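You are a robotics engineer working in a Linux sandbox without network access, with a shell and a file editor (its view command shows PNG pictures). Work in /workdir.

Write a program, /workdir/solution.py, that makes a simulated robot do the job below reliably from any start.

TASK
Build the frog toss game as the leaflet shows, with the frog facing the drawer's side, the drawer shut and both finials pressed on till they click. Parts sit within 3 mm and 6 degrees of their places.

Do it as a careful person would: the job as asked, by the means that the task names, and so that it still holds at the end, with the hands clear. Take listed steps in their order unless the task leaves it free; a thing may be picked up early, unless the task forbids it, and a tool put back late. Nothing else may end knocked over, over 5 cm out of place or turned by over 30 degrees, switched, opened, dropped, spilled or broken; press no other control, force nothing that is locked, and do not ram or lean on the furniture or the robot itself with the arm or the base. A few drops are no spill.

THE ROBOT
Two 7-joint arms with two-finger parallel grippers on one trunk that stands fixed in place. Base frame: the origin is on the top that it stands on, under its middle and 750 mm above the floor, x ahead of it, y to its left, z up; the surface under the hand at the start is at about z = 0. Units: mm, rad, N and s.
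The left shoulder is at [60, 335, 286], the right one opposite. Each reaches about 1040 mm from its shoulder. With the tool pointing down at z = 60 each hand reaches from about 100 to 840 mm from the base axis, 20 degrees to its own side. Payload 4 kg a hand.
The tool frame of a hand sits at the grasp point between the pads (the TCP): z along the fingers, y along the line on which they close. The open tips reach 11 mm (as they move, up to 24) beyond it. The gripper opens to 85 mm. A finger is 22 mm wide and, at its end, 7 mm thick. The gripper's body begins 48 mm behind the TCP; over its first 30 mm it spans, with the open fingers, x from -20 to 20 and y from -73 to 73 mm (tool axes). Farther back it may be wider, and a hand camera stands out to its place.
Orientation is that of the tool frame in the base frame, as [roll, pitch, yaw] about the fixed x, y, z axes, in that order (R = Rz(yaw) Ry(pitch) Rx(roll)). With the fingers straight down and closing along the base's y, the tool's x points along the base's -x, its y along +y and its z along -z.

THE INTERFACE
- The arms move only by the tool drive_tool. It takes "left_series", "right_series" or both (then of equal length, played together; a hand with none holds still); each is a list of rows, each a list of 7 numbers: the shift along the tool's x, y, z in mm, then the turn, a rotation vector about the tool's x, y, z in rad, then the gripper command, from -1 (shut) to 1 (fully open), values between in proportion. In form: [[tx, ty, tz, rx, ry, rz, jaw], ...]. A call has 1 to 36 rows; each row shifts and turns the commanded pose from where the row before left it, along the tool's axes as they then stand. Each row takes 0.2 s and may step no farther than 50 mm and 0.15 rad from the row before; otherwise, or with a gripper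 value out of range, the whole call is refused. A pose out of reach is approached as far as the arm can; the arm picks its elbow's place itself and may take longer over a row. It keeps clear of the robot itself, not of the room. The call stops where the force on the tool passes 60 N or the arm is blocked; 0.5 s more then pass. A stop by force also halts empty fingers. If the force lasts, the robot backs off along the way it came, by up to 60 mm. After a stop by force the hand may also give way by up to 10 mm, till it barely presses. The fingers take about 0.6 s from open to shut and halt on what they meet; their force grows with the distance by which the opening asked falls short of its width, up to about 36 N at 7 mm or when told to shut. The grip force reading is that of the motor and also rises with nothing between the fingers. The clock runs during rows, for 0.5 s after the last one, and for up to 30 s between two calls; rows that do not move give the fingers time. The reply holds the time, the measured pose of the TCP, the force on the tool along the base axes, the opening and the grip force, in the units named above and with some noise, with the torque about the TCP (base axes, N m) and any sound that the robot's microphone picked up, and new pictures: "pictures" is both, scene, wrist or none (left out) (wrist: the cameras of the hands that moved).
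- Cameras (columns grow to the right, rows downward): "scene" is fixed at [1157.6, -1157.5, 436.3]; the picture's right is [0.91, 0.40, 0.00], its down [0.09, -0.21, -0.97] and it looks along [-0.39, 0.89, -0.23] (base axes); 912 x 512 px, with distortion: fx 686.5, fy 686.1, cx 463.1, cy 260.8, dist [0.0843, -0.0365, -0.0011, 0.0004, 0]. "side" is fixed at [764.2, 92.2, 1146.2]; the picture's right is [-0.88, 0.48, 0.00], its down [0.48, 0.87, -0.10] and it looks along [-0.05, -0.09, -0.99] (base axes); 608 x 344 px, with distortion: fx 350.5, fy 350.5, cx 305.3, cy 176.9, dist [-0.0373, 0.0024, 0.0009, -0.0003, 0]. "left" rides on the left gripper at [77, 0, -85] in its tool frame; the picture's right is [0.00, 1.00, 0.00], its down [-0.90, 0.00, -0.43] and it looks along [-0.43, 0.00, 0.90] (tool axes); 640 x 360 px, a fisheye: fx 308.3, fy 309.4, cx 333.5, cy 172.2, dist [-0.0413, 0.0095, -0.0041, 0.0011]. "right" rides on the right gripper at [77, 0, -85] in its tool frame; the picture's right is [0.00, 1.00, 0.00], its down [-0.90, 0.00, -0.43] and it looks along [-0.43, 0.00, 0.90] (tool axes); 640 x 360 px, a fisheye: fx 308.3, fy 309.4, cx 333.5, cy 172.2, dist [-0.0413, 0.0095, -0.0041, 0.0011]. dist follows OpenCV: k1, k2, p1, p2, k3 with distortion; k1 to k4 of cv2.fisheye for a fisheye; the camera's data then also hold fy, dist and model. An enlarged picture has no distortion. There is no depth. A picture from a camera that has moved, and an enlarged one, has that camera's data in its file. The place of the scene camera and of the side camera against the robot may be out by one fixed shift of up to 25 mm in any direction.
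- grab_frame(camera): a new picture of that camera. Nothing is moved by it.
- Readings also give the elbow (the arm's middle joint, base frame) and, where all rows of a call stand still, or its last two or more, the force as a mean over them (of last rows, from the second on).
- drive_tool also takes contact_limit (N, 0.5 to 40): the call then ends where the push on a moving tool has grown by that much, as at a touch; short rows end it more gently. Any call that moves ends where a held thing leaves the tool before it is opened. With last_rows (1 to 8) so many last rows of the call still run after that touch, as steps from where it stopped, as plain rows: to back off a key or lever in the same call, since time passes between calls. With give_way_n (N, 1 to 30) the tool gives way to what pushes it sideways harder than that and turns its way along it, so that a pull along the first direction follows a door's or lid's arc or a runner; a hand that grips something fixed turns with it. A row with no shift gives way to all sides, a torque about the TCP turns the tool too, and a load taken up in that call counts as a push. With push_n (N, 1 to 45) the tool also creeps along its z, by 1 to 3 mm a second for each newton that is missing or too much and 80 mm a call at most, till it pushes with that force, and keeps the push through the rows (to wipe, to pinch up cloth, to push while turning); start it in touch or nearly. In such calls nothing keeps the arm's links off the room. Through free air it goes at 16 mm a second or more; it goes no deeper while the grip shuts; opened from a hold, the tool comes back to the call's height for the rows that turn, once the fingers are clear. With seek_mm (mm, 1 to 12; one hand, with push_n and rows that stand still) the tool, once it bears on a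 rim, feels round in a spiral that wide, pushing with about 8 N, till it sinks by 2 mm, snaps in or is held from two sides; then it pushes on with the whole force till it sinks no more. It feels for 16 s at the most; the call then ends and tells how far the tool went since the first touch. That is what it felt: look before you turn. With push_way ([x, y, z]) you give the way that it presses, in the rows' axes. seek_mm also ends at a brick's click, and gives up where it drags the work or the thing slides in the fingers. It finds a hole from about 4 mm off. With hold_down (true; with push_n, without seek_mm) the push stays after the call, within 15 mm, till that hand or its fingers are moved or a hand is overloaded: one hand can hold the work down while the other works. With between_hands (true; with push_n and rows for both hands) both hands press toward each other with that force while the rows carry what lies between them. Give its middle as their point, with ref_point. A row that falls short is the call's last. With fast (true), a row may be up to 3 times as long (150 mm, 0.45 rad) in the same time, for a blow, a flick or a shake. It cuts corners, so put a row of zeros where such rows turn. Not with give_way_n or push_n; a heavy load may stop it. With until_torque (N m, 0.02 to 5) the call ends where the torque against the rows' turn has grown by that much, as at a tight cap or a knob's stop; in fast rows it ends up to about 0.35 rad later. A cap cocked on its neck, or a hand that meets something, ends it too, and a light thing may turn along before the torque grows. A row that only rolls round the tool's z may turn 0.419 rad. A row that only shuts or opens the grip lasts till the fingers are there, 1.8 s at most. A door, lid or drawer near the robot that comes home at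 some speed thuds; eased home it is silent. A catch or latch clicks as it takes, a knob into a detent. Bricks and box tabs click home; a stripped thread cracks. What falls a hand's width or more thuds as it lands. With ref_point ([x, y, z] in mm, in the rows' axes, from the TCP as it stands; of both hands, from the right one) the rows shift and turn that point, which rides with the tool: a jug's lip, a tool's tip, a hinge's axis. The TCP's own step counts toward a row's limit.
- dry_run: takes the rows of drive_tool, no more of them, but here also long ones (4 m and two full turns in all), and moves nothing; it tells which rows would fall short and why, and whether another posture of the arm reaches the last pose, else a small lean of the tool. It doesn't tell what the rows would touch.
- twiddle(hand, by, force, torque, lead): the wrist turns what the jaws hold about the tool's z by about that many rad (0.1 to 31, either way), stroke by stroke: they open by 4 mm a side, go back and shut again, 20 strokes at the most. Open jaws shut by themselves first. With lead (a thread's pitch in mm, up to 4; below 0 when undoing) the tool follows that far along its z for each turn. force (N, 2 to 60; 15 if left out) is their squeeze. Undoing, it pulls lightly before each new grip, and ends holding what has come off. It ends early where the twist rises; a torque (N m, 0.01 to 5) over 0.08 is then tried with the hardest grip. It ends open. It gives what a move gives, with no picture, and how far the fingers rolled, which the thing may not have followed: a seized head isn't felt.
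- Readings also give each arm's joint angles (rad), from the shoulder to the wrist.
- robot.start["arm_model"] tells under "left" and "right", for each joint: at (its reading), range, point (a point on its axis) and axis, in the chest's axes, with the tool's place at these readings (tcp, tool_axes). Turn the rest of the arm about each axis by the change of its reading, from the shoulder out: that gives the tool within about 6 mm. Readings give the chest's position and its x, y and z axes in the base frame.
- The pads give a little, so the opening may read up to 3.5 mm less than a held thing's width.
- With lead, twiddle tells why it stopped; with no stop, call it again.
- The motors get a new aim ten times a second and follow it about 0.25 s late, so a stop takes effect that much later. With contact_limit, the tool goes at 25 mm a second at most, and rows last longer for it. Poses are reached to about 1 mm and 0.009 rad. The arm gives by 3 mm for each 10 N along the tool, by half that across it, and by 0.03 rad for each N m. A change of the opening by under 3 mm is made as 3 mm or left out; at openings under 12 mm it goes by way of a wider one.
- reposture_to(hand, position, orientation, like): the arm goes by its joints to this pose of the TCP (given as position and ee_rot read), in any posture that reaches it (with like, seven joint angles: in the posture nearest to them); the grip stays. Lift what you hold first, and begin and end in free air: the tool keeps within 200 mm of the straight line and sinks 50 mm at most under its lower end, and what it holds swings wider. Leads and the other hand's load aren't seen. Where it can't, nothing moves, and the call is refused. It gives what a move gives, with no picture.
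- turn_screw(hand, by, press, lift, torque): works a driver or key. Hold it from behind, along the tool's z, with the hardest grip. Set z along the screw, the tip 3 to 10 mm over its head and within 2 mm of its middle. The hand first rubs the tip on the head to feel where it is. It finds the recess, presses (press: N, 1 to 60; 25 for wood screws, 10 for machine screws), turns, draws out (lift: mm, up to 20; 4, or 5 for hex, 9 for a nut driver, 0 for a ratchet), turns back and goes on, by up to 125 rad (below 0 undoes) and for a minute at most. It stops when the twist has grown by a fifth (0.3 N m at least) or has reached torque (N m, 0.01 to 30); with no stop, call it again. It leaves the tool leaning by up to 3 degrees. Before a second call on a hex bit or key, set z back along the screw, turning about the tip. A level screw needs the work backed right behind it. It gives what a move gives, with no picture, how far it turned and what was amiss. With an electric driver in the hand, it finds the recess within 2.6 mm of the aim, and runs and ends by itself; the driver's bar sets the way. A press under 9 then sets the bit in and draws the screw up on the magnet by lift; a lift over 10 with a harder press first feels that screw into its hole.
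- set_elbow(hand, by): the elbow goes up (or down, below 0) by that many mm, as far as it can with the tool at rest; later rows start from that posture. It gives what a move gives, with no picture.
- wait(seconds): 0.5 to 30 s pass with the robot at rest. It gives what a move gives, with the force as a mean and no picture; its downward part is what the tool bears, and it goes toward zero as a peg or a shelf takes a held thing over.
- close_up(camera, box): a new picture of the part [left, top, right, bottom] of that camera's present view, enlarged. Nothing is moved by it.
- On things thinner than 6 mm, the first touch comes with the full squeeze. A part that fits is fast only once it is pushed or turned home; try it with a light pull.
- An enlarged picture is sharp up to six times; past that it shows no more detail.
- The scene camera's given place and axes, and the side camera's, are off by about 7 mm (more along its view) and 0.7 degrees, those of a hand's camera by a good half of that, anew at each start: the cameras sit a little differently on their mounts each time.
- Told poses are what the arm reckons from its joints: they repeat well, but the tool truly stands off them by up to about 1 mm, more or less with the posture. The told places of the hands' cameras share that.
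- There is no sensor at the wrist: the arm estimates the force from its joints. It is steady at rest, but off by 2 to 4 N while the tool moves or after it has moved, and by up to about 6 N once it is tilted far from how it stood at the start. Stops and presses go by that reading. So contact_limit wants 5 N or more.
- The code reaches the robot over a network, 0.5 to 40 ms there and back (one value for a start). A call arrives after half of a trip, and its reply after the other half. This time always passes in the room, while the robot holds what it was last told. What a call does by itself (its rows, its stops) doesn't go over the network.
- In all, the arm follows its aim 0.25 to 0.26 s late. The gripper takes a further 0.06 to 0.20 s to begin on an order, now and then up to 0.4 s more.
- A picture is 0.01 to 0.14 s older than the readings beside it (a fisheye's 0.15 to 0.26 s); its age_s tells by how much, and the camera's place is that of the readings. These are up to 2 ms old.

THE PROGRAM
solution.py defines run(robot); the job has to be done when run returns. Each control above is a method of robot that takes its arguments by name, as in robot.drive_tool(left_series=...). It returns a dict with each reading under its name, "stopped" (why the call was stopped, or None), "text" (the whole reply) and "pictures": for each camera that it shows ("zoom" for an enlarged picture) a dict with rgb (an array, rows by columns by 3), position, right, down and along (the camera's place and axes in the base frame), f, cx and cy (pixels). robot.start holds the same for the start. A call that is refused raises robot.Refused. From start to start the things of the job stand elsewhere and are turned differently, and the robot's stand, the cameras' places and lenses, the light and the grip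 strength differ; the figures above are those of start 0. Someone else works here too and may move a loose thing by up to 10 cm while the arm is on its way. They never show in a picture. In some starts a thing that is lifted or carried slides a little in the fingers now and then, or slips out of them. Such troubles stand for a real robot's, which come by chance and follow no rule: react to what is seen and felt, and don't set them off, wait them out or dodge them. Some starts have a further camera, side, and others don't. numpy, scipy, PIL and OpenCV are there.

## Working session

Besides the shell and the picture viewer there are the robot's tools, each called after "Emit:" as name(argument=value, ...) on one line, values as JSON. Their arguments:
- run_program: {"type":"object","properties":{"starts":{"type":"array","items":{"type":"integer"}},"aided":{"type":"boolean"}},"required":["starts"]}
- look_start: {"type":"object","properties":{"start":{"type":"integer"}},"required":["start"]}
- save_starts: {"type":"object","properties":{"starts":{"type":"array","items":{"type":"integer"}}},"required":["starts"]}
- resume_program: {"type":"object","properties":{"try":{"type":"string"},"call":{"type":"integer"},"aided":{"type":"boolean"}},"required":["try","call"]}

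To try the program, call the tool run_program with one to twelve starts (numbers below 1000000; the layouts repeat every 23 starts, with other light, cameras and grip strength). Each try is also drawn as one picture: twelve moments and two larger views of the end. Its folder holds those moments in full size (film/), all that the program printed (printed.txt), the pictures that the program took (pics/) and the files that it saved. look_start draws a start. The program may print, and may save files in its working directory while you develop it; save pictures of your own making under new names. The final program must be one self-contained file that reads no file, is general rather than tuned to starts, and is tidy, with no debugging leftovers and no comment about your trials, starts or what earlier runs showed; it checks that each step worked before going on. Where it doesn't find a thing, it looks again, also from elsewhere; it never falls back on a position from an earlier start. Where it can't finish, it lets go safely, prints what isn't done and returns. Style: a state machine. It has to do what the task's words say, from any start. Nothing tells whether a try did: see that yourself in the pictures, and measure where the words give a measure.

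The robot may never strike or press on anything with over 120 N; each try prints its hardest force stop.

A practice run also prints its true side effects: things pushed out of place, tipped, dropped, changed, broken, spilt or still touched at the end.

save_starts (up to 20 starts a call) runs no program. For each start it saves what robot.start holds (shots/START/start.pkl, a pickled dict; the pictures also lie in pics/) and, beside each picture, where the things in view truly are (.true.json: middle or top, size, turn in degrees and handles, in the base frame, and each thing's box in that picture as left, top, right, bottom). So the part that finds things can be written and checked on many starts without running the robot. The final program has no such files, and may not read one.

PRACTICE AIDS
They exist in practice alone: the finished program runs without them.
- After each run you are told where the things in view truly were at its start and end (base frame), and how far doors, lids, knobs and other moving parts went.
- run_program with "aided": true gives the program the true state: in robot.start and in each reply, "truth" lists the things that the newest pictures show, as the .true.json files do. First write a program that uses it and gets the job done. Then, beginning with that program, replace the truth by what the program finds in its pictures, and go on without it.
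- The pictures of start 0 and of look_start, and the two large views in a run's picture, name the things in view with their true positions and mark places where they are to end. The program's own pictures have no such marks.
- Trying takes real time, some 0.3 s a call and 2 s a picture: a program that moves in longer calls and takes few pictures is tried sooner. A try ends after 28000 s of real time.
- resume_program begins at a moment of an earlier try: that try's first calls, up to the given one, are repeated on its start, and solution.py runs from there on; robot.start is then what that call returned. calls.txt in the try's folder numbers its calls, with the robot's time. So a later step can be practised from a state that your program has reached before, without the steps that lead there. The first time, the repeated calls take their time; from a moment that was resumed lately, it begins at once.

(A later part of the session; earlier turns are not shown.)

```bash
cd /workdir; cat src/60_grasps.py
```

```text
# --------------------------------------------------------------------------------------
# Grasps, and plans that take a part to its place or to a better rest on the table
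# --------------------------------------------------------------------------------------

MOST_LEAN = 72.0      # degrees between the fingers and straight down


def pinches(name):
    """Where the fingers may take a part: point, line of closing, width, how far the tips may reach
    past the point, and a cost."""
    if name == "drawer":
        return [((0, y, 24), EX, 70, (10,), cost) for y, cost in ((28, 0), (40, 1))]
    if name == "frog":
        return [((0, -12, 30), EX, 34, (9, 5), 0), ((0, 9, 9), EX, 46, (7.5, 3), 0.6), ((0, 0, -5), EX, 24, (3, 6), 4),
                ((0, 0, -5), EY, 16, (3, 6), 4)] + [((15 * s, 0, 1.5), EY, 52, (4, 10), 3) for s in SIDES]
    if name == "wheel":
        across = [turn(EX, a)[:3, 1] for a in range(0, 180, 10)]
        return ([((0, 0, 0), axis, round(np.ptp(SHAPES[name].vertices @ axis)), (14, 10), 0) for axis in across]
                + [(turn(EX, a)[:3, 2] * 10, turn(EX, a)[:3, 1], 3, (5,), 6) for a in (0, 90, 180, 270)])
    if name == "bridge":
        found = [((0, y, 7), EX, 51, (6, 3.5), 1.5 + abs(y) / 5) for y in (0, -3, 3)]
        found += [((22 * s, 0, 4), EX, 7, (4, 1), 4) for s in SIDES]
        for degrees in (0, -45, 45, -90, 90):
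            outward = turn(EY, degrees)[:3, 2]
            found.append((22 * outward + 12 * EZ, EY, 12, (12, 7), abs(degrees) / 55))
            found += [(20 * outward + 12 * EZ, outward, 11, (4, 1), 5)] * (abs(degrees) < 90)
        return found
    if name == "finial":
        return [((0, 0, 13.5), turn(EZ, a)[:3, 0], 24, (11, 8, 5.5), 0) for a in range(0, 180, 15)]
    if "post" in name:
        heights = ((92, 0), (76, 1), (55, 2)) if name == "tall post" else ((33, 0), (23, 0.5), (9, 2))
        found = [((0, 0, z), axis, 22, (16, 10, 5.5, 1, -3), cost) for axis in (EX, EY) for z, cost in heights]
        if name == "short post":
            found += [((0, 0, 15), EZ, 60, (6, 2), 4)] + [((0, 0, -8), axis, 12, (5, 1), 5) for axis in (EX, EY)]
        return found
    top = (lambda x: 70 - 0.397 * x) if name == "side fence" else (lambda x: SHAPES[name].high[2])
    bites = (9.5, 6) if name == "front rail" else (24, 12, 7)
    found = [((x, 0, top(x) - 8), EY, 6, bites, abs(x) / 40) for x in (0, -30, 30, -50, 50, -80, 80) if abs(x) < SHAPES[name].high[0] - 25]
    if name == "front rail":     # by its edges, should it lie flat
        found += [((x, 0, 15), EZ, 30, (1.6, 0.5, -0.5), 20) for x in (-60, 60)]
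    if name == "side fence":
        found += [((x, 0, top(x) / 2), turn(EY, 10.8)[:3, 2], round(top(x - 11)), (1.6, 0.5, -0.5), 20) for x in (30, 45)]
    return found


class Grasps:
    """All the grasps of one kind of part: tool poses in the part's frame, widths, pinched points and costs."""

    def __init__(self, name):
        self.shape, rows = SHAPES[name], []
        for point, axis, width, bites, cost in pinches(name):
            first = -EZ if abs(axis[2]) < 0.01 else unit(np.cross(axis, EX if abs(axis[0]) < 0.5 else EY))
            for degrees, sign, (k, bite), aside in itertools.product(range(0, 360, 10), SIDES, enumerate(bites), (0, -4, 4)):
                z, y = turn(axis, degrees)[:3, :3] @ first, sign * axis
                x = np.cross(y, z)
                tool = pose(np.c_[x, y, z], point - z * (finger_tip(width) - bite) + x * aside)
                rows.append((tool, width, point, cost + 0.5 * k + abs(aside) / 6))
        self.tools, self.widths, self.points, self.costs = (np.array(column) for column in zip(*rows))
        self.fits = functools.lru_cache(maxsize=None)(self.fits)

    def fits(self, k):
        """Whether the open hand gets there without touching the part."""
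        spheres = spread(backed(self.tools[k], (0, 8, 16, 30)), gripper(self.widths[k] + 8).fine)
        return gaps(spheres, [Body(self.shape, np.eye(4))], 3, table=False).min() > 1.8


grasps_of = functools.lru_cache(maxsize=None)(Grasps)


def backed(T, distances):
    return np.array([T @ shift(z=-d) for d in distances])


def awkwardness(side, tools, widths):
    """A cost for each tool pose; infinite where the arm can't take it or the hand would meet the table."""
    cost, (x, y, z, height) = np.full(len(tools), np.inf), tools[:, 2].T
    lean = np.degrees(np.arccos(np.clip(-z, -1, 1)))
    tips = height + z * finger_tip(widths) - 11 * np.abs(x) - (widths / 2 + 11) * np.abs(y)
    from_other_arm = np.linalg.norm((wrist_of(tools) - shoulder_of(-side))[:, :2], axis=1)
    near = np.flatnonzero((lean < MOST_LEAN) & (tips > 1) & (height + 100 * x - 82 * z > 3) & (from_other_arm > 250))
    joints, _, slack = posture(side, tools[near])
    slack = np.minimum(slack, posture(side, tools[near] @ shift(z=-STANDOFF))[2])
    cost[near] = np.where(slack > 0.03, (lean[near] / 28) ** 2 + 2 * np.maximum(np.abs(joints[:, 6]) - 1.8, 0)
                          + 5 * np.maximum(0.3 - slack, 0) + np.maximum(-side * tools[near, 1, 3] - 120, 0) / 40, np.inf)
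    return cost


def placing_cost(side, target, came_from, grasps, index=slice(None)):
    """The awkwardness of some grasps with the part at a target; the arm has to reach where it comes from as well."""
    costs = awkwardness(side, target @ grasps.tools[index], grasps.widths[index])
    usable = np.flatnonzero(np.isfinite(costs))
    costs[usable[posture(side, moved(target, came_from) @ grasps.tools[index][usable])[2] < 0.03]] = np.inf
    return costs


def room(side, tool, width, bodies, came_from=None):
    """How the hand fits at a pose and on its way in: the opening to use, and a cost that is infinite if it doesn't."""
    poses = backed(tool, np.r_[7:40:8, 50, STANDOFF])
    if came_from is not None:
        poses = np.concatenate([poses, [moved(tool, came_from * share) for share in np.linspace(0.1, 1, 8)]])
    if gaps(limb_spheres(side, posture(side, poses[::3])[1], poses[::3]), bodies, 26).min() > 25:
        for extra, margin, cost in ((16, 3.5, 0), (9, 2.5, 0.8), (8, 1.0, 2)):
            opening = int(min(max(width, 7) + extra, OPEN))
            hands = np.vstack([gripper(opening).fine, gripper(width).fine[::3]])
            if all(gaps(spread(some, hands), bodies, margin + 1).min() > margin for some in (tool, poses)):
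                return opening, cost
    return None, np.inf


class Plan:
    """A part, the arm and grasp that take it, and the pose that it is to get."""

    def __init__(self, arm, part, tool, width, point, opening, target, release, final, cost=0.0):
        self.arm, self.part, self.tool, self.width, self.point = arm, part, tool, width, point
        self.opening, self.target, self.release, self.final, self.cost = opening, target, release, final, cost
        self.symmetry = np.eye(4)     # the turn of the part against its place that doesn't show
        self.failures, self.cabinet_checked, self.handover = 0, False, False


def distrust(barred, side, tools):
    """A cost for tool poses that are like those which have failed."""
    return sum(3 * np.exp(-(((tools - T)[..., :3, :] * [60, 60, 60, 1] / 35) ** 2).sum((-1, -2))) for s, T in barred if s == side)


def best_plan(arms, parts, targets, bodies, came_from, final, barred=()):
    """The cheapest way to take one of the parts to one of the targets (pose, cost), or None."""
    options = []
    for arm, part in itertools.product(arms, parts):
        grasps = grasps_of(part.name)
        taking = grasps.costs + awkwardness(arm.side, part.T @ grasps.tools, grasps.widths)
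        taking += distrust(barred, arm.side, part.T @ grasps.tools)
        usable = np.flatnonzero(np.isfinite(taking))
        for target, extra in targets:
            costs = taking[usable] + extra + 1.2 * placing_cost(arm.side, target, came_from, grasps, usable)
            options += [(costs[i], arm, part, usable[i], target) for i in np.flatnonzero(np.isfinite(costs))]
    options.sort(key=lambda option: option[0])

    @functools.lru_cache(maxsize=None)
    def room_to_take(arm, part, k):
        grasps, others = grasps_of(part.name), [b for b in bodies if b is not part]
        return room(arm.side, part.T @ grasps.tools[k], grasps.widths[k], others, 40 * EZ) if grasps.fits(k) else (0, np.inf)

    best, least, tried = None, np.inf, 0
    for cost, arm, part, k, target in options:
        if cost >= least or tried > 400:
            break
        opening, taking = room_to_take(arm, part, k)
        if cost + taking < least:
            grasps, others, tried = grasps_of(part.name), [b for b in bodies if b is not part], tried + 1
            release, placing = room(arm.side, target @ grasps.tools[k], grasps.widths[k], others, came_from)
            if cost + taking + placing < least:
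                least = cost + taking + placing
                best = Plan(arm, part, grasps.tools[k], grasps.widths[k], grasps.points[k], opening, target, release, final, least)
    log("plan", best and (best.arm.name, best.part.name, best.point, best.width, best.opening, best.release, "lean", round(angle((best.part.T @ best.tool)[:3, 2], -EZ)), round(angle((best.target @ best.tool)[:3, 2], -EZ))), round(least, 2), len(options), tried)  # dev
    return best


# For each kind, the directions in its own frame that point up when it rests on the table, and a cost
RESTS = {"frog": [((0, 0.41, 0.91), 0), ((0, -0.41, 0.91), 0), ((0.57, 0, 0.82), 1), ((-0.57, 0, 0.82), 1),
                  ((0, 0.96, 0.26), 6), ((0.98, 0.04, -0.19), 8), ((-0.98, 0.04, -0.19), 8)],
         "bridge": [(EZ, 0), (EY, 9), (-EY, 9)],
         "finial": [(EZ, 0)] + [(turn(EZ, a)[:3, :3] @ (0.99, 0, 0.11), 6) for a in range(0, 360, 30)],
         "short post": [(EZ, 0)] + [(s * axis, 6) for axis in (EX, EY) for s in SIDES],
         "tall post": [(s * axis, 0) for axis in (EX, EY) for s in SIDES]}


def resting(name, up, spot, degrees):
    """The pose of a part that rests at a spot."""
    shape, T = SHAPES[name], turn(EZ, degrees) @ aligning(up, EZ)
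    return moved(T, spot - np.r_[apply(T, shape.middle)[:2], apply(T, shape.vertices)[:, 2].min()])


def free_spots(table, bodies, near, count):
    """Bare spots of the table and the trays, those with much room, within easy reach and near some points first."""
    spots = lattice((280, -620, 0), (760, 621, 1), 20.0).reshape(-1, 3)
    spots = spots[within(table, spots, 60)]
    level = np.ones(len(spots), bool)
    for tray in (body for body in bodies if body.name in HOLDERS):
        slab, local = tray.shape.solids[0], apply(inv(tray.T), spots)
        outside = np.maximum(slab.low - local, local - slab.high)[:, :2].max(1)
        spots[outside < 0, 2] = TRAY
        level &= np.abs(outside) > 40
    bodies = [Body(Shape(b.shape.solids[1:], 1e3), b.T) if b.name in HOLDERS else b for b in bodies]
    free = np.min([gaps(spheres_at(spots + z * EZ), bodies, 130, table=False) + z / 2 for z in (3, 30, 60)], axis=0)
    from_base = np.linalg.norm(np.abs(spots) - shoulder_of(1) * [1, 1, 0], axis=1)
    cost = np.mean([np.linalg.norm(spots - p, axis=1) for p in near], axis=0) / 6 - free + np.maximum(np.abs(from_base - 480) - 70, 0) / 2
    chosen = []
    for k in np.argsort(cost):
        if level[k] and free[k] > 45 and len(chosen) < count and all(np.linalg.norm(spots[k] - spot) > 120 for spot in chosen):
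            chosen.append(spots[k])
    return chosen


def rest_targets(arms, part, spots, goals, bodies, came_from):
    """Poses in which to put a part down, each with a cost for taking it on from there to a goal."""
    grasps, targets = grasps_of(part.name), []
    placing = {arm: np.array([grasps.costs + placing_cost(arm.side, goal, came_from, grasps) for goal in goals]) for arm in arms}

    @functools.lru_cache(maxsize=None)
    def has_room(arm, k):
        tool = goals[placing[arm][:, k].argmin()] @ grasps.tools[k]
        return grasps.fits(k) and np.isfinite(room(arm.side, tool, grasps.widths[k], bodies, came_from)[1])

    def onward(arm, T):
        usable = np.flatnonzero(np.isfinite(placing[arm].min(0)))
        costs = placing[arm][:, usable].min(0) + awkwardness(arm.side, T @ grasps.tools[usable], grasps.widths[usable])
        return next((costs[i] for i in np.argsort(costs)[:np.isfinite(costs).sum()] if has_room(arm, usable[i])), 25)

    for (up, cost), (k, spot), degrees in itertools.product(RESTS[part.name], enumerate(spots), range(0, 360, 45)):
        T = resting(part.name, up, spot, degrees)
        cost += k + min(onward(arm, T) for arm in arms) + 6 * sum(angle(up, before) < 10 for before in part.rests)
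        targets.append((T, cost))
        if part.name == "finial" and up[2] < 0.5:     # the fingers may need room under it
            targets.append((moved(T, 4.5 * EZ), cost + 3))
    return targets


def rest_plan(arms, part, spots, bodies, barred, goals, came_from):
    """A plan to put a part down so that it can be taken from there to one of the goals; failing that, so that
    it can be stood up from there; failing that, anyhow. Or None."""
    others, plans = [body for body in bodies if body is not part], []
    upright = [resting(part.name, RESTS[part.name][0][0], spot, degrees) for spot in spots for degrees in range(0, 360, 90)]
    for goals, came_from, extra in ((goals, came_from, 0), (upright, 30 * EZ, 8)):
        targets = rest_targets(arms, part, spots, goals, others, came_from) if goals else []
        for _ in range(8):
            plan = best_plan(arms, [part], [(T, cost + extra) for T, cost in targets], bodies, 30 * EZ, False, barred)
            if not plan or (plan.cost > 25 + extra and plans):
                break
            if best_plan(arms, [Body(part.shape, plan.target, part.name)], [(goal, 0) for goal in goals], others, came_from, True):
                return plan
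            plans.append(plan)
            targets = [(T, cost) for T, cost in targets if (apart(T, plan.target) > np.array([20, 50])).any()]
    return plans[0] if plans else None


def handover_plan(arms, part, goals, bodies, came_from, barred):
    """A plan to lift a board and to hold it up so that the other hand can take it to a goal. Or None."""
    others, grasps, options = [body for body in bodies if body is not part], grasps_of(part.name), []
    for giver, taker in (arms, arms[::-1]):
        lifting = grasps.costs + awkwardness(giver.side, part.T @ grasps.tools, grasps.widths)
        placing = grasps.costs + np.min([placing_cost(taker.side, goal, came_from, grasps) for goal in goals], axis=0)
        for x, y, degrees, slant in itertools.product((400, 480), (0, -100, 100), range(0, 360, 30), (0, -30, 30, -45, 45, -60, 60)):
            held, cost = shift(x, y, 300) @ turn(EZ, degrees) @ turn(EX, slant) @ shift(*-part.shape.middle), 0
            for arm, costs in ((giver, lifting), (taker, placing)):
                usable = np.flatnonzero(np.isfinite(costs))[::3]
                tools = held @ grasps.tools[usable]
                crowding = np.maximum(200 - arm.side * (wrist_of(tools)[:, 1] - y), 0) / 30
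                cost += (costs[usable] + awkwardness(arm.side, tools, grasps.widths[usable]) + crowding).min(initial=np.inf)
            options += [(cost, giver, taker, held)] * bool(np.isfinite(cost))
    for _, giver, taker, held in sorted(options, key=lambda option: option[0])[:24:2]:
        plan = best_plan([giver], [part], [(held, 0)], bodies, 30 * EZ, False, barred)
        if plan and takeover_plan(taker, Body(part.shape, held, part.name), held @ plan.tool, plan.width, goals, others, came_from):
            plan.handover = True
            return plan
        barred = barred + [(giver.side, part.T @ plan.tool)] if plan else barred
    return None


def takeover_plan(arm, part, other_tool, other_width, goals, bodies, came_from):
    """A plan to take a part from the other hand, well away from that hand, and on to one of the goals."""
    other_hand = [Body(gripper(int(other_width)).shape, other_tool @ shift(*offset)) for offset in corners(25, 25, 0)[::2]]
    other_hand.append(Body(Shape([lathe([(100, -HAND - 45), (100, -140)], UNKNOWN)], 1e3), other_tool))
    return best_plan([arm], [part], [(goal, 0) for goal in goals], bodies + other_hand, came_from, True)


CABINET_GRASP = shift(0, 1, 79.5) @ DOWN     # through the frog's and the wheel's holes

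# Where the hand is, in the cabinet's frame, when it brings a large part, and how far it reaches at that height
FARTHEST = {"drawer": [(0, -240, 660)], "back board": [(0, 81, 610)], "side fence": [(-116, 0, 615), (116, 0, 615)]}


def beyond_reach(side, spots, reach):
    """By how much these spots of the table are too far or too near for a hand that points down."""
    distance = np.linalg.norm(spots - shoulder_of(side)[:2], axis=-1)
    return np.maximum(distance - reach, 315 - distance)


def cabinet_places(cabinet, table, bodies, cost_of_moving):
    """Places with room for building and for the drawer's way in, the best first, each with the things in the way."""
    grid = lattice((380, -200, -180), (640, 201, 180), 10.0).reshape(-1, 3)
    grid = np.vstack([(*cabinet.T[:2, 3], heading(cabinet.T)), grid])
    c, s = np.cos(np.radians(grid[:, 2])), np.sin(np.radians(grid[:, 2]))
    swing = np.abs((grid[:, 2] - heading(cabinet.T) + 180) % 360 - 180)
    cost = (np.linalg.norm(grid[:, :2] - cabinet.T[:2, 3], axis=1) / 10 + swing / 12 + np.abs(grid[:, 1]) / 10
            + np.maximum(np.abs(grid[:, 0] - 470) - 40, 0) / 4)
    cost[1:] += cost_of_moving
    for x, y in corners(130, 95, 0)[::2, :2]:
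        cost[~within(table, grid[:, :2] + np.c_[c * x - s * y, s * x + c * y], 15)] = np.inf
    for body in bodies:     # a large part has to be put in by a hand that can fetch it
        sides = [side for side in SIDES if beyond_reach(side, apply(body.T, (0, 28, 0))[:2], 675) <= 0] or SIDES
        for x, y, reach in FARTHEST.get(body.name, ()):
            spots = grid[:, :2] + np.c_[c * x - s * y, s * x + c * y]
            cost += np.clip(2 * np.min([beyond_reach(side, spots, reach) for side in sides], axis=0), 0, 100)
    in_the_way = {}
    for body in bodies:
        marks = apply(body.T, cover(body.shape.solids, 16, 0)[:, :3])
        marks = marks[np.unique(np.c_[np.rint(marks[:, :2] / 8), marks[:, 2] > TRAY + 1.5], axis=0, return_index=True)[1]]
        marks, live = marks[marks[:, 2] < 150], np.flatnonzero(np.isfinite(cost))
        offset = (marks[None, :, :2] - grid[live, None, :2]).astype(np.float32)
        x = np.abs(offset[..., 0] * c[live, None] + offset[..., 1] * s[live, None])
        y = offset[..., 1] * c[live, None] - offset[..., 0] * s[live, None]
        gap = np.maximum(x - 130, np.abs(y) - 95)
        lane = np.maximum(x - 105, np.abs(y + 190) - 95)[:, (marks[:, 2] > TRAY + 1.5) | (body.name not in HOLDERS)].min(1, initial=99)
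        near = np.minimum(gap.min(1), 99 if body.name == "drawer" else lane)
        cost[live] += np.maximum(30 - near, 0) / 5 + np.maximum(70 - gap[:, marks[:, 2] > 100].min(1, initial=99), 0) / 8
        in_the_way[body] = set(live[near < 10])
        cost[live[near < 10]] += 60 if body.name in SMALL_PARTS else np.inf
    return [(shift(*grid[k, :2]) @ turn(EZ, grid[k, 2]), [b for b in bodies if k in in_the_way[b]])
            for k in np.argsort(cost)[:300] if np.isfinite(cost[k])]


def cabinet_plan(arms, cabinet, place, bodies, barred):
    """A plan to shift the cabinet, and the poses that it passes, as low as its way allows; or None."""
    outline, start = cover(cabinet.shape.solids[:3], 10, 0), cabinet.T
    tools = [(arm, CABINET_GRASP @ flip) for arm in arms for flip in HALF_TURN]
    vias = [place[:3, 3], start[:3, 3]] + list(lattice((440, -80, 0), (660, 81, 1), 70.0).reshape(-1, 3))
    for height, via in itertools.product((16, 42, 68, 160), [None] + vias):
        stops = [start, place] if via is None else [start, pose(start[:3, :3], via), pose(place[:3, :3], via), place]
        stops = [moved(T, (height - T[2, 3]) * EZ) for T in stops]
        way = np.concatenate([Leg(A, B).samples(10, 4) for A, B in zip(stops, stops[1:])])
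        reach = min(gaps(spread(T, outline), bodies, 9, table=False).min() for T in (stops[0], stops[-1]))
        if reach > 2 and all(gaps(spread(some, outline), bodies, 9, table=False).min() > min(6, reach - 0.5)
                             for some in (way[::5], way)):
            costs = [awkwardness(arm.side, way @ tool, 53).max() + distrust(barred, arm.side, start @ tool) for arm, tool in tools]
            if np.isfinite(min(costs)):
                arm, tool = tools[int(np.argmin(costs))]
                return Plan(arm, cabinet, tool, 53, np.array([0, 1, 62.0]), 57, place, 57, False), stops
    return None
```

```bash
cd /workdir; cat dev/lg.sh; grep -n "STATE\|SETBACK" runs/027_start43/log.txt | sed -n '/tall post/p' | head -70 | cut -c1-110
```

```text
#!/bin/bash
# lg.sh RUNPREFIX FROMCALL TOCALL [extra exclude regex]
f=$(ls -d /workdir/runs/$1*|head -1)/log.txt
awk -v a=$2 -v b=$3 '{match($0,/#[0-9]+/); n=substr($0,RSTART+1,RLENGTH-1)+0; if(n>=a&&n<=b) print}' $f | grep -Ev "resettle|\] zoom|STATE (choose|grasp|lift|check_grip|insert|release|line_up|carry|approach|plan_step)${4:+|$4}" | sed -E 's/ +/ /g; s/\[ /[/g; s/ \]/]/g; s/np.int64//g; s/array//g' | cut -c1-${W:-220}
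243:[ 424.9 #289] STATE choose tall post
244:[ 424.9 #289] STATE plan_step tall post
246:[ 424.9 #289] STATE approach tall post
249:[ 430.0 #292] STATE grasp tall post
251:[ 436.9 #296] STATE lift tall post
252:[ 439.6 #297] STATE check_grip tall post
253:[ 439.6 #297] STATE carry tall post
258:[ 447.3 #301] STATE recover tall post
261:[ 447.3 #301] STATE check_grip tall post
262:[ 447.3 #301] STATE dropped tall post
263:[ 448.4 #302] SETBACK the tall post slipped out of the fingers
264:[ 448.4 #302] STATE search tall post
275:[ 467.8 #326] STATE choose tall post
276:[ 467.8 #326] STATE plan_step tall post
278:[ 467.8 #326] STATE approach tall post
281:[ 475.8 #329] STATE grasp tall post
283:[ 482.8 #333] STATE lift tall post
284:[ 485.5 #334] STATE check_grip tall post
285:[ 485.5 #334] STATE carry tall post
289:[ 495.2 #338] STATE line_up tall post
294:[ 498.8 #343] STATE insert tall post
300:[ 503.8 #348] STATE release tall post
303:[ 508.9 #353] STATE choose tall post
304:[ 508.9 #353] STATE plan_step tall post
308:[ 508.9 #353] STATE approach tall post
311:[ 517.1 #356] STATE grasp tall post
313:[ 524.1 #360] STATE lift tall post
314:[ 526.9 #361] STATE check_grip tall post
315:[ 526.9 #361] STATE put_down tall post
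320:[ 541.2 #367] STATE look_again tall post
325:[ 549.9 #376] STATE choose tall post
326:[ 549.9 #376] STATE plan_step tall post
328:[ 549.9 #376] STATE approach tall post
331:[ 556.7 #379] STATE grasp tall post
333:[ 563.8 #383] STATE lift tall post
334:[ 566.5 #384] STATE check_grip tall post
335:[ 566.5 #384] STATE carry tall post
340:[ 582.2 #390] STATE line_up tall post
345:[ 587.0 #395] STATE insert tall post
351:[ 593.6 #400] STATE release tall post
```

```bash
cd /workdir; W=190 dev/lg.sh 027_start43 297 408 "watch|travel|vantage" | head -70; ls runs/027_start43/snaps | sed -n '1,200p' | tr '\n' ' ' | cut -c1-1500; cat dev/sn.py
```

```text
[447.3 #301] STOP drive_tool stopped in row 19 (left hand): the held thing left the tool; the commanded pose is now the measured one
[447.3 #301] TEXT drive_tool stopped in row 19 (left hand): the held thing left the tool; the commanded pose is now the measured one
[447.3 #301] SETBACK the left arm was stopped on its way: stopped in row 19 (left hand): the held thing left the tool; the commanded pose is now the measured one
[447.3 #301] STATE recover tall post
[447.3 #301] STATE dropped tall post
[448.4 #302] SETBACK the tall post slipped out of the fingers
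[448.4 #302] STATE search tall post
[459.8 #317] lumps [(4, ([415., 184., 26.]), 1266)]
[467.8 #326] identify [415. 184. 26.] 3 tall post 8 0.87 [469.54 189.53 12.] head 95.6 tilt 90.1
[467.8 #326] plan ('left', 'tall post', ([0, 0, 92]), (22), 38, 38, 'lean', 10, 10) 0.97 944 1
[475.8 #329] standoff tall post 0.96 [0.51 -1.51 -0.63] 0.8
[482.8 #333] grasp True 22.0 22 [-0.48 0.1 0.41] [0.5 2.6 0.9]
[495.2 #340] grip tall post 2 [0.93] [0.94 0.92] [1.03 0.35 -1.74] [0.37 0.25 -0.09] w 22.0
[495.2 #340] line up [-1.09 2.43 -41.72] 0.35
[498.8 #343] grip tall post 2 [0.94] [0.94 0.95] [0.95 0.3 -1.31] [0.29 0.23 -0.19] w 22.0
[498.8 #343] line up [-0.4 0.61 0.08] 0.42
[500.4 #344] entry [-0.01 -0.07 -0.18] [0.2 1.8 0.5]
[502.7 #345] entered [-0.32 0.08 0.22] [0.2 1.5 -0.6]
[503.8 #346] inserted [-0.21 -0.17 -0.38] [-0.2 2.2 3.7]
[503.8 #348] grip tall post 2 [0.95] [0.95 0.94] [0.67 0.29 -0.77] [0.31 0.43 -0.09] w 22.0
[503.8 #348] short -0.85 [0.16 -0.03 -0.85] 0.33
[508.9 #353] check tall post 2 0.93 [0.11 -0.06 -0.02] [0.25 0.2]
[508.9 #353] plan None inf 0 0
[508.9 #353] plan ('left', 'tall post', ([0, 0, 92]), (22), 38, 38, 'lean', 10, 10) 9.99 4809 4
[508.9 #353] plan ('left', 'tall post', ([0, 0, 92]), (22), 38, 38, 'lean', 40, 50) 9.04 153 2
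[517.1 #356] standoff tall post 0.96 [0.03 -0.33 -0.25] 0.3
[524.1 #360] grasp True 22.0 22 [-0.53 0.22 0.4] [-0.1 0.7 1.4]
[526.9 #361] STATE put_down tall post
[536.6 #364] STOP drive_tool stopped in row 18 (left hand): the force on the tool changed by as much as was asked; the commanded pose now lies on the row's line, as far along as the tool got
[536.6 #364] lowered [0.24 1.66 0.15] [0. 0.6 2.1]
[541.2 #367] STATE look_again tall post
[549.9 #376] look again tall post 0.75 [1.27 0.54]
[549.9 #376] plan ('left', 'tall post', ([0, 0, 92]), (22), 38, 38, 'lean', 40, 50) 9.06 153 2
[556.7 #379] standoff tall post 0.9 [1.8 -0.09 0.31] 0.3
[563.8 #383] grasp True 22.0 22 [-0.21 0.05 0.66] [-1.6 1.8 2.5]
[582.2 #392] grip tall post 2 [0.65 0.6 0.6 0.6 0.38] [0.67 0.84] [-0.39 -0.03 -0.32] [-0.03 1.06 0.24] w 22.0
[582.2 #392] line up [-0.4 0.12 -40.45] 1.27
[587.0 #395] grip tall post 2 [0.65 0.6 0.6 0.59 0.4] [0.66 0.87] [-0.21 -0.13 -0.31] [-0.1 1.02 0.31] w 22.0
[587.0 #395] line up [-0.08 0.53 -0.43] 0.33
[590.1 #396] entry [-0.28 0.34 0.54] [-0.4 1.1 1.7]
[592.5 #397] entered [0.02 0.37 -0.06] [-1.5 0.5 2.5]
[593.6 #398] inserted [0.32 0.24 0.04] [-0.4 0.6 5.]
[593.6 #400] grip tall post 2 [0.63 0.59 0.58 0.58 0.47] [0.7 0.87] [-0.37 0.02 -0.49] [-0.03 0.97 0.35] w 22.0
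[593.6 #400] short 0.17 [-0.28 0.19 0.17] 0.34
[600.0 #405] check tall post 2 0.79 [0.2 0.21 0.07] [0.25 0.08]
[600.0 #405] plan ('left', 'short post', ([0, 0, 33]), (22), 38, 38, 'lean', 0, 0) 0.19 2511 1
0032_found.jpg 0041_found.jpg 0052_found.jpg 0061_found.jpg 0070_found.jpg 0079_found.jpg 0088_found.jpg 0091_standoff.jpg 0114_standoff.jpg 0135_standoff.jpg 0146_grip.jpg 0149_grip.jpg 0152_grip.jpg 0157_grip.jpg 0162_check.jpg 0171_check.jpg 0176_standoff.jpg 0187_grip.jpg 0190_grip.jpg 0195_grip.jpg 0200_check.jpg 0203_standoff.jpg 0218_grip.jpg 0221_grip.jpg 0226_grip.jpg 0231_check.jpg 0234_standoff.jpg 0249_grip.jpg 0252_grip.jpg 0256_grip.jpg 0261_check.jpg 0264_standoff.jpg 0277_grip.jpg 0280_grip.jpg 0284_grip.jpg 0289_check.jpg 0292_standoff.jpg 0326_found.jpg 0329_standoff.jpg 0340_grip.jpg 0343_grip.jpg 0348_grip.jpg 0353_check.jpg 0356_standoff.jpg 0379_standoff.jpg 0392_grip.jpg 0395_grip.jpg 0400_grip.jpg 0405_check.jpg 0410_standoff.jpg 0421_grip.jpg 0424_grip.jpg 0429_grip.jpg 0434_check.jpg 0437_standoff.jpg 0460_standoff.jpg 0483_standoff.jpg 0496_grip.jpg 0499_grip.jpg 0504_grip.jpg 0509_check.jpg 0512_standoff.jpg 0523_grip.jpg 0526_grip.jpg 0530_grip.jpg 0536_check.jpg 0539_standoff.jpg 0552_grip.jpg 0555_grip.jpg 0559_grip.jpg 0565_check.jpg 0568_standoff.jpg 0579_grip.jpg 0582_grip.jpg 0586_grip.jpg 0589_grip.jpg 0593_grip.jpg 0599_check.jpg 0602_standoff.jpg 0615_grip.jpg 0618_grip.jpg 0622_grip.jpg 0631_grip.jpg 0634_grip.jpg 0638_grip.jpg 0647_grip.jpg 0650_grip.jpg 0654_grip.jpg 0673_standoff.jpg 0686_grip.jpg 0689_grip.jpg 0693_grip.jpg 0702_grip.jpg 0705_grip.jpg 0709_grip.jpg 0718_grip.jpg 0721_grip.jpg 0725_grip.jpg 0744_standoff.jpg 0757_grip
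import sys,glob,cv2,numpy as np
# sn.py RUNDIRGLOB n1 n2 ... -> view/a.png (stack of snaps)
run=glob.glob(f'/workdir/runs/{sys.argv[1]}*')[0]
ims=[cv2.imread(f) for n in sys.argv[2:] for f in sorted(glob.glob(f'{run}/snaps/{int(n):04d}_*'))]
rows=[];row=[]
for im in ims:
    if row and sum(i.shape[1] for i in row)+im.shape[1]>1600: rows.append(row);row=[]
    row.append(im)
rows.append(row)
W=max(sum(i.shape[1] for i in r) for r in rows)
out=np.vstack([np.hstack(r+[np.zeros((r[0].shape[0],W-sum(i.shape[1] for i in r),3),np.uint8)]) for r in rows])
cv2.imwrite('/workdir/view/a.png',out)
```

```bash
cd /workdir; python3 dev/sn.py 027_start43 356 379 392 405; cat dev/hook.py
```

```text
# ---- development only ----
import time as _time, pickle as _pickle
np.set_printoptions(precision=2, suppress=True, linewidth=170)
_log = open("log.txt", "w")
_clock = [0.0, 0]
def log(*a):
    print(f"[{_clock[0]:6.1f} #{_clock[1]}]", *a, file=_log, flush=True)
class Spy:
    def __init__(self, robot):
        self._r = robot; self.start = robot.start; self.Refused = robot.Refused; self.truth = {}; self.n = 0
    def __getattr__(self, name):
        f = getattr(self._r, name)
        def call(**k):
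            r = f(**k); _clock[1] += 1
            _clock[0] = r.get("clock", _clock[0])
            if r.get("stopped"): log("STOP", name, r["stopped"])
            extra = [l for l in r["text"].split("\n") if not l.startswith(("left_", "right_", "chest", "clock")) and "joints allow" not in l and l.strip()]
            if extra and name not in ("close_up", "grab_frame", "dry_run") and not r.get("stopped"): log("TEXT", name, " | ".join(extra)[:300])
            elif extra and r.get("stopped") and len(extra) > 1: log("TEXT", name, " | ".join(extra[1:])[:300])
            return r
        return call
def show(T): return f'{T[:3,3]} head {heading(T):.1f} tilt {angle(T[:3,2],EZ):.1f}'
def off(j): o=j.offset; return np.r_[o[:3],np.degrees(o[3:])]
import os as _os
_os.makedirs('snaps',exist_ok=True); _os.makedirs('states',exist_ok=True)
def snap(tag,views,bodies,others):
    ims=[]
    for view in views:
        im=view.rgb[...,::-1].copy()
        for k,b in enumerate(bodies):
            e=Edges(view,b,[b.T],list(bodies)+list(others),1.0,most=300)
            if e.count:
                for p in view.project(apply(b.T,e.marks)): cv2.circle(im,(int(round(p[0]*4)),int(round(p[1]*4))),5,(255,0,255) if k==0 else (0,255,255),-1,cv2.LINE_AA,2)
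        ims.append(cv2.resize(im,(int(im.shape[1]*520/im.shape[0]),520),interpolation=cv2.INTER_AREA))
    if ims: cv2.imwrite(f'snaps/{_clock[1]:04d}_{tag}.jpg',np.hstack(ims))
class _P(_pickle.Pickler):
    def persistent_id(self,o):
        if isinstance(o,Spy): return ('robot',)
        if isinstance(o,Shape):
            for n,s in SHAPES.items():
                if s is o: return ('shape',n)
        if isinstance(o,type) and o.__name__ in ('Builder','Scene','Arm','Body','Shape','Solid','Step','Plan','Joint','Lens','Lump','View'): return ('class',o.__name__)
def checkpoint(b,state):
    if state.__name__ in ('choose','carry','put_down','push_finial','recover','line_up','finish','inspect','grasp'):
        with open(f'states/{_clock[1]:04d}_{state.__name__}.pkl','wb') as f: _P(f).dump((b,state.__name__,list(_clock)))
def restore(robot,path):
    class U(_pickle.Unpickler):
        def persistent_load(self,p): return robot if p[0]=='robot' else SHAPES[p[1]] if p[0]=='shape' else globals()[p[1]]
    b,name,c=U(open(path,'rb')).load(); _clock[:]=c
    return b,name
```

View /workdir/view/a.png

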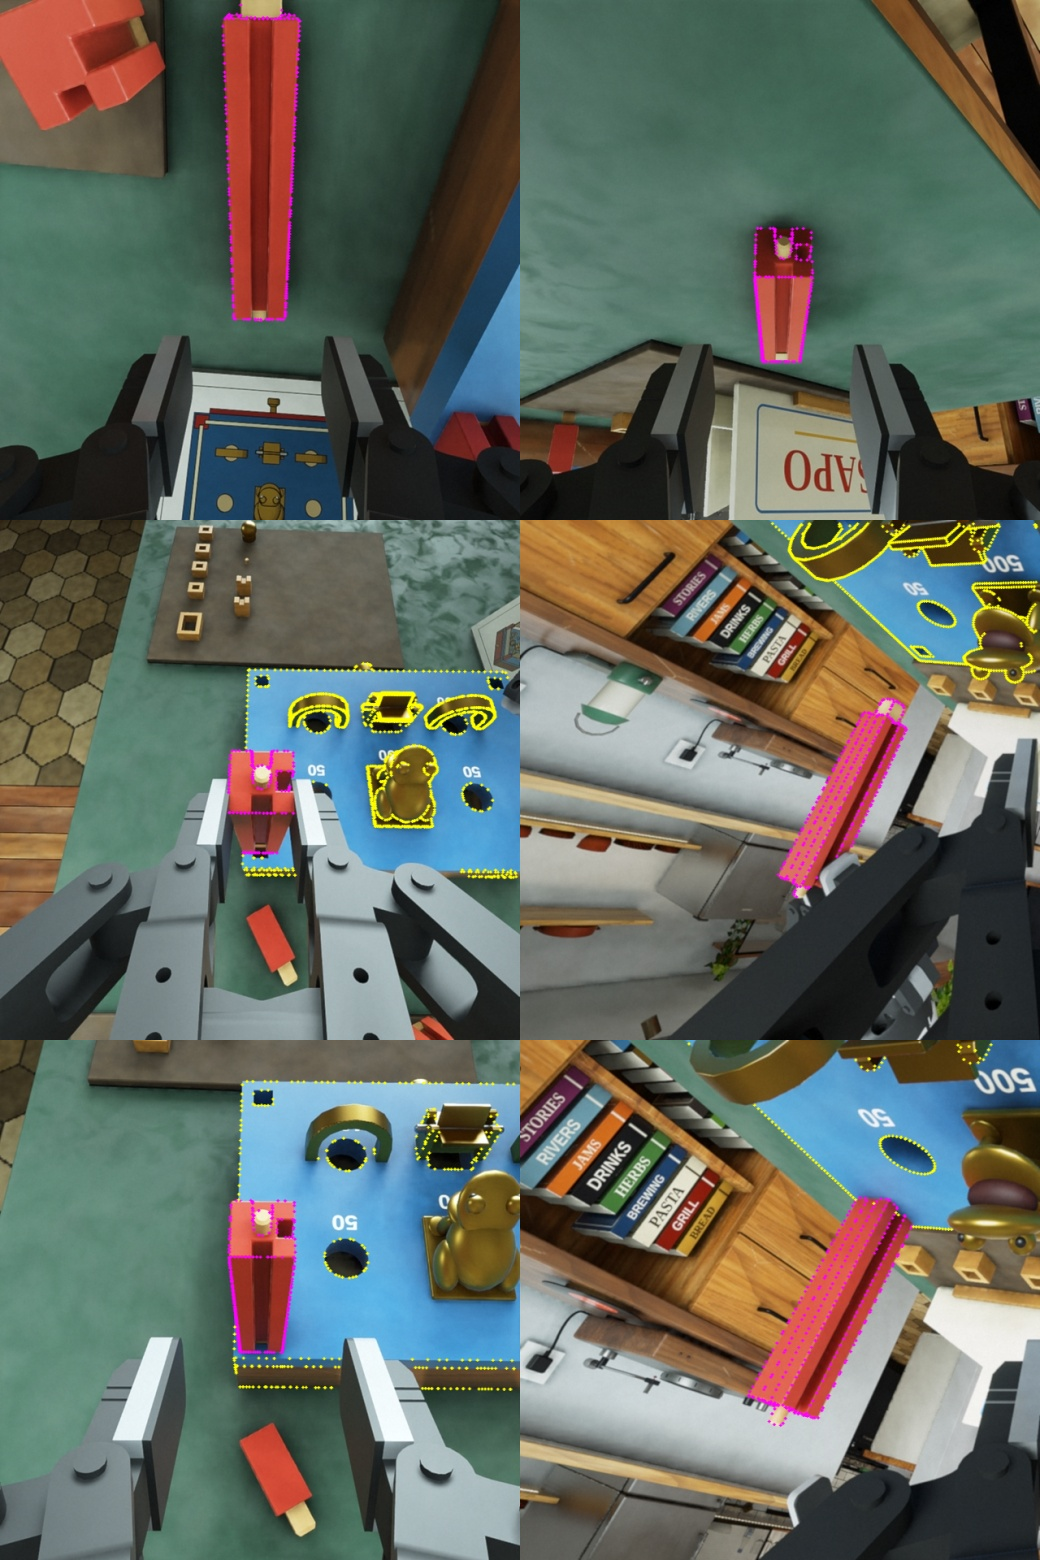

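```bash
cd /workdir; sed -n '/^class Joint/,$p' src/30_vision.py
```

```text
class Joint:
    """A pose that a fit may adjust: along and about its own axes, within the given spreads."""

    def __init__(self, T, spread_mm, spread_degrees):
        self.reset(T)
        self.spread = np.r_[np.broadcast_to(spread_mm, 3), np.radians(np.broadcast_to(spread_degrees, 3))]

    def reset(self, T):
        self.T, self.rest = T.copy(), T.copy()

    @property
    def offset(self):
        change = inv(self.rest) @ self.T
        return np.r_[change[:3, 3], rotvec(change)]

    def adjust(self, step):
        self.T = self.T @ pose(rotation(step[3:]), step[:3])


def chain_pose(chain):
    """Multiplies a chain of joints and fixed poses; also gives each joint's own pose in the base frame."""
    T, joints = np.eye(4), []
    for link in chain:
        T = T @ (link.T if isinstance(link, Joint) else link)
        if isinstance(link, Joint):
            joints.append((link, T))
    return T, joints


class View:
    """A picture, the chain of poses that leads to its camera, and the robot's own parts in it."""

    def __init__(self, picture, chain, robot_parts=()):
        self.lens, self.rgb, self.chain = Lens(picture), picture["rgb"], chain
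        self.robot_parts = list(robot_parts)
        self.smooth = cv2.GaussianBlur(self.rgb, (0, 0), 0.8)

    @property
    def T(self):
        return chain_pose(self.chain)[0]

    def project(self, points):
        return self.lens.project(apply(inv(self.T), points))

    def sample(self, pixels, image=None):
        image = self.smooth if image is None else image
        grid = pixels.reshape(len(pixels), -1, 2).astype(np.float32)
        values = cv2.remap(image, grid, None, cv2.INTER_LINEAR, borderMode=cv2.BORDER_REPLICATE)
        return values.reshape(pixels.shape[:-1] + image.shape[2:]).astype(np.float32)


class Edges:
    """The edges of a body that one view should show, and where the picture has edges near them."""

    STEPS = 41

    def __init__(self, view, body, chain, others, reach, most=260, outline_only=False):
        self.view, self.chain, self.count = view, chain, 0
        camera, shape, T = view.T, body.shape, chain_pose(chain)[0]
        eye = apply(inv(T), camera[:3, 3])
        facing = (shape.faces * (eye - shape.marks)[:, None]).sum(-1) > 0
        index = np.flatnonzero(np.where(shape.sharp, facing.any(1), facing[:, 0] != facing[:, 1]))
        index = index[view.lens.inside(view.project(apply(T, shape.marks[index])), 4)]
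        index = index[np.linspace(0, len(index) - 1, min(len(index), 3 * most)).astype(int)]
        if not len(index):
            return
        to = apply(T, shape.marks[index]) - camera[:3, 3]
        depth, ray = np.linalg.norm(to, axis=1), unit(to)
        along = shape.tangents[index] @ T[:3, :3].T
        across = np.cross(along, ray)
        upright = np.linalg.norm(across, axis=1) > 0.25
        across = unit(across)
        pixel = depth / view.lens.f[0]
        aside = np.maximum(0.45, 1.2 * pixel)[:, None] * across
        scene = [Body(shape, T)] + [b for b in others if b is not body] + view.robot_parts
        hits = cast(camera[:3, 3], unit(np.vstack([to, to - aside, to + aside])), scene)
        distance, which, colour, normal = (h.reshape(3, len(index), *h.shape[1:]) for h in hits)
        own = which[1:] == 0
        outline = own[0] != own[1]
        crease = own.all(0) & (((normal[1] * normal[2]).sum(1) < 0.6) | (colour[1] != colour[2])
                               | (np.abs(distance[1] - distance[2]) > 6 + 8 * pixel))
        covered = (~own & (distance[1:] < depth - 1)).any(0)
        wanted = outline | (crease & ((colour[1] != colour[2]) | (not outline_only)))
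        keep = np.flatnonzero(upright & wanted & ~covered & (distance[0] > depth - 0.6))
        keep = keep[np.linspace(0, len(keep) - 1, min(len(keep), most)).astype(int)]
        if len(keep) < 4:
            return
        self.count, self.index, self.marks = len(keep), index[keep], shape.marks[index[keep]]
        self.depth, self.pixel, self.colours = depth[keep], pixel[keep], colour[1:, keep]
        self.own, self.across = own[:, keep], across[keep] @ camera[:3, :3]
        self.search(to[keep] @ camera[:3, :3], along[keep] @ camera[:3, :3], reach)

    def search(self, points, along, reach):
        """Finds the three best edges on a line across each point."""
        step = np.maximum(2 * reach / (self.STEPS - 1), 0.6 * self.pixel)
        t = (np.arange(self.STEPS) - self.STEPS // 2) * step[:, None]
        line = points[:, None] + t[..., None] * self.across[:, None]
        strip = np.maximum(self.pixel, step / 2)[:, None, None] * along[:, None]
        pixels = [self.view.lens.project(line + k * strip) for k in (-1.2, 0, 1.2)]
        rgb = sum(self.view.sample(p) for p in pixels) / 3
        change = rgb[:, 2:] - rgb[:, :-2]
        tint = change - change.mean(-1, keepdims=True)
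        strength = np.sqrt((change ** 2).mean(-1) + 3 * (tint ** 2).mean(-1))
        strength *= self.view.lens.inside(pixels[1])[:, 1:-1]
        a, b, c = strength[:, :-2], strength[:, 1:-1], strength[:, 2:]
        place = t[:, 2:-2] + step[:, None] * np.clip((a - c) / (2 * (a - 2 * b + c) - 1e-9), -0.5, 0.5)
        contrast = b / (25 + rgb[:, 2:-2].mean(-1))
        worth = np.where((b > a) & (b >= c), contrast ** 2 / (contrast ** 2 + 0.06 ** 2), 0) * self.plausible(rgb)
        worth *= np.sqrt(contrast / (contrast.max(1, keepdims=True) + 1e-9))
        worth *= np.abs(place) < reach + 2 * step[:, None]
        best = np.argsort(-worth, axis=1)[:, :3]
        self.places, self.worth = np.take_along_axis(place, best, 1), np.take_along_axis(worth, best, 1)

    def plausible(self, rgb):
        """For each place on the lines: whether the colours on its two sides are as expected."""
        index, result = np.arange(2, self.STEPS - 2), 1.0
        for side, step in enumerate((-3, 3)):
            own, here, there = self.own[side, :, None], self.colours[side, :, None], self.colours[1 - side, :, None]
            match = matches(rgb[:, np.clip(index + step, 0, self.STEPS - 1)], np.where(own, here, there))
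            alike = CONFUSABLE[there, here] | (there == DARK)
            result = result * np.where(own, 0.15 + 0.85 * ramp(match, 0, 0.5), 1 - 0.8 * ramp(match, 0.5, 1) * ~alike)
        return result

    def measure(self, tolerance):
        """For each point: its place in the base frame, how far it is off its edge, and a weight."""
        camera = self.view.T
        points = apply(chain_pose(self.chain)[0], self.marks)
        local = apply(inv(camera), points)
        now = (local * self.across).sum(1) * self.depth / np.linalg.norm(local, axis=1)
        off = now[:, None] - self.places
        pull = self.worth * np.exp(-0.5 * (off / np.maximum(tolerance, 0.8 * self.pixel)[:, None]) ** 2)
        total = pull.sum(1)
        return points, self.across @ camera[:3, :3].T, (pull * off).sum(1) / (total + 1e-9), total / (total + 0.15)


def normal_equations(edge_sets, joints, tolerance):
    """Rows and right-hand side of the least-squares step for the joints."""
    column = {id(j): 6 * k for k, j in enumerate(joints)}
    rows, offs = [], []
    for edges in edge_sets:
        points, across, off, weight = edges.measure(tolerance)
        J = np.zeros((edges.count, 6 * len(joints)))
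        for sign, chain in ((1, edges.chain), (-1, edges.view.chain)):
            for joint, T in chain_pose(chain)[1]:
                if id(joint) in column:
                    k = column[id(joint)]
                    J[:, k:k + 3] += sign * across @ T[:3, :3]
                    J[:, k + 3:k + 6] += sign * np.cross(points - T[:3, 3], across) @ T[:3, :3]
        noise = np.hypot(0.5 * tolerance + 0.1, 0.7 * edges.pixel) * np.sqrt(1 + edges.count / 60)
        scale = np.sqrt(weight) / noise
        rows.append(J * scale[:, None])
        offs.append(off * scale)
    rows.append(np.diag(np.concatenate([1 / j.spread for j in joints])))
    offs.append(np.concatenate([j.offset / j.spread for j in joints]))
    return np.vstack(rows), np.concatenate(offs)


def fit(views, targets, joints, others=(), reaches=(4.0, 2.0, 1.0), **options):
    """Adjusts the joints till the targets' edges lie on those in the pictures.

    Each target is a body and the chain that gives its pose. Returns, for each target, the share of
    its expected edges that were found.
    """
    edge_sets = []
    for reach in reaches:
        scene = [b for b, _ in targets] + [b for b in others if all(b is not t for t, _ in targets)]
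        for body, chain in targets:
            body.T = chain_pose(chain)[0]
        edge_sets = [Edges(view, body, chain, scene, reach, **options) for view in views for body, chain in targets]
        edge_sets = [e for e in edge_sets if e.count]
        for tolerance in np.array([0.7, 0.5, 0.35, 0.25, 0.25]) * reach:
            if joints:
                J, off = normal_equations(edge_sets, joints, tolerance)
                step = np.linalg.solve(J.T @ J, -J.T @ off)
                for k, joint in enumerate(joints):
                    joint.adjust(step[6 * k:6 * k + 6])
    shares = []
    for body, chain in targets:
        body.T = chain_pose(chain)[0]
        found = np.concatenate([np.zeros(3)] + [e.measure(0.4)[3] for e in edge_sets if e.chain is chain])
        shares.append(float(found.mean()) / 0.87)
    return shares
```

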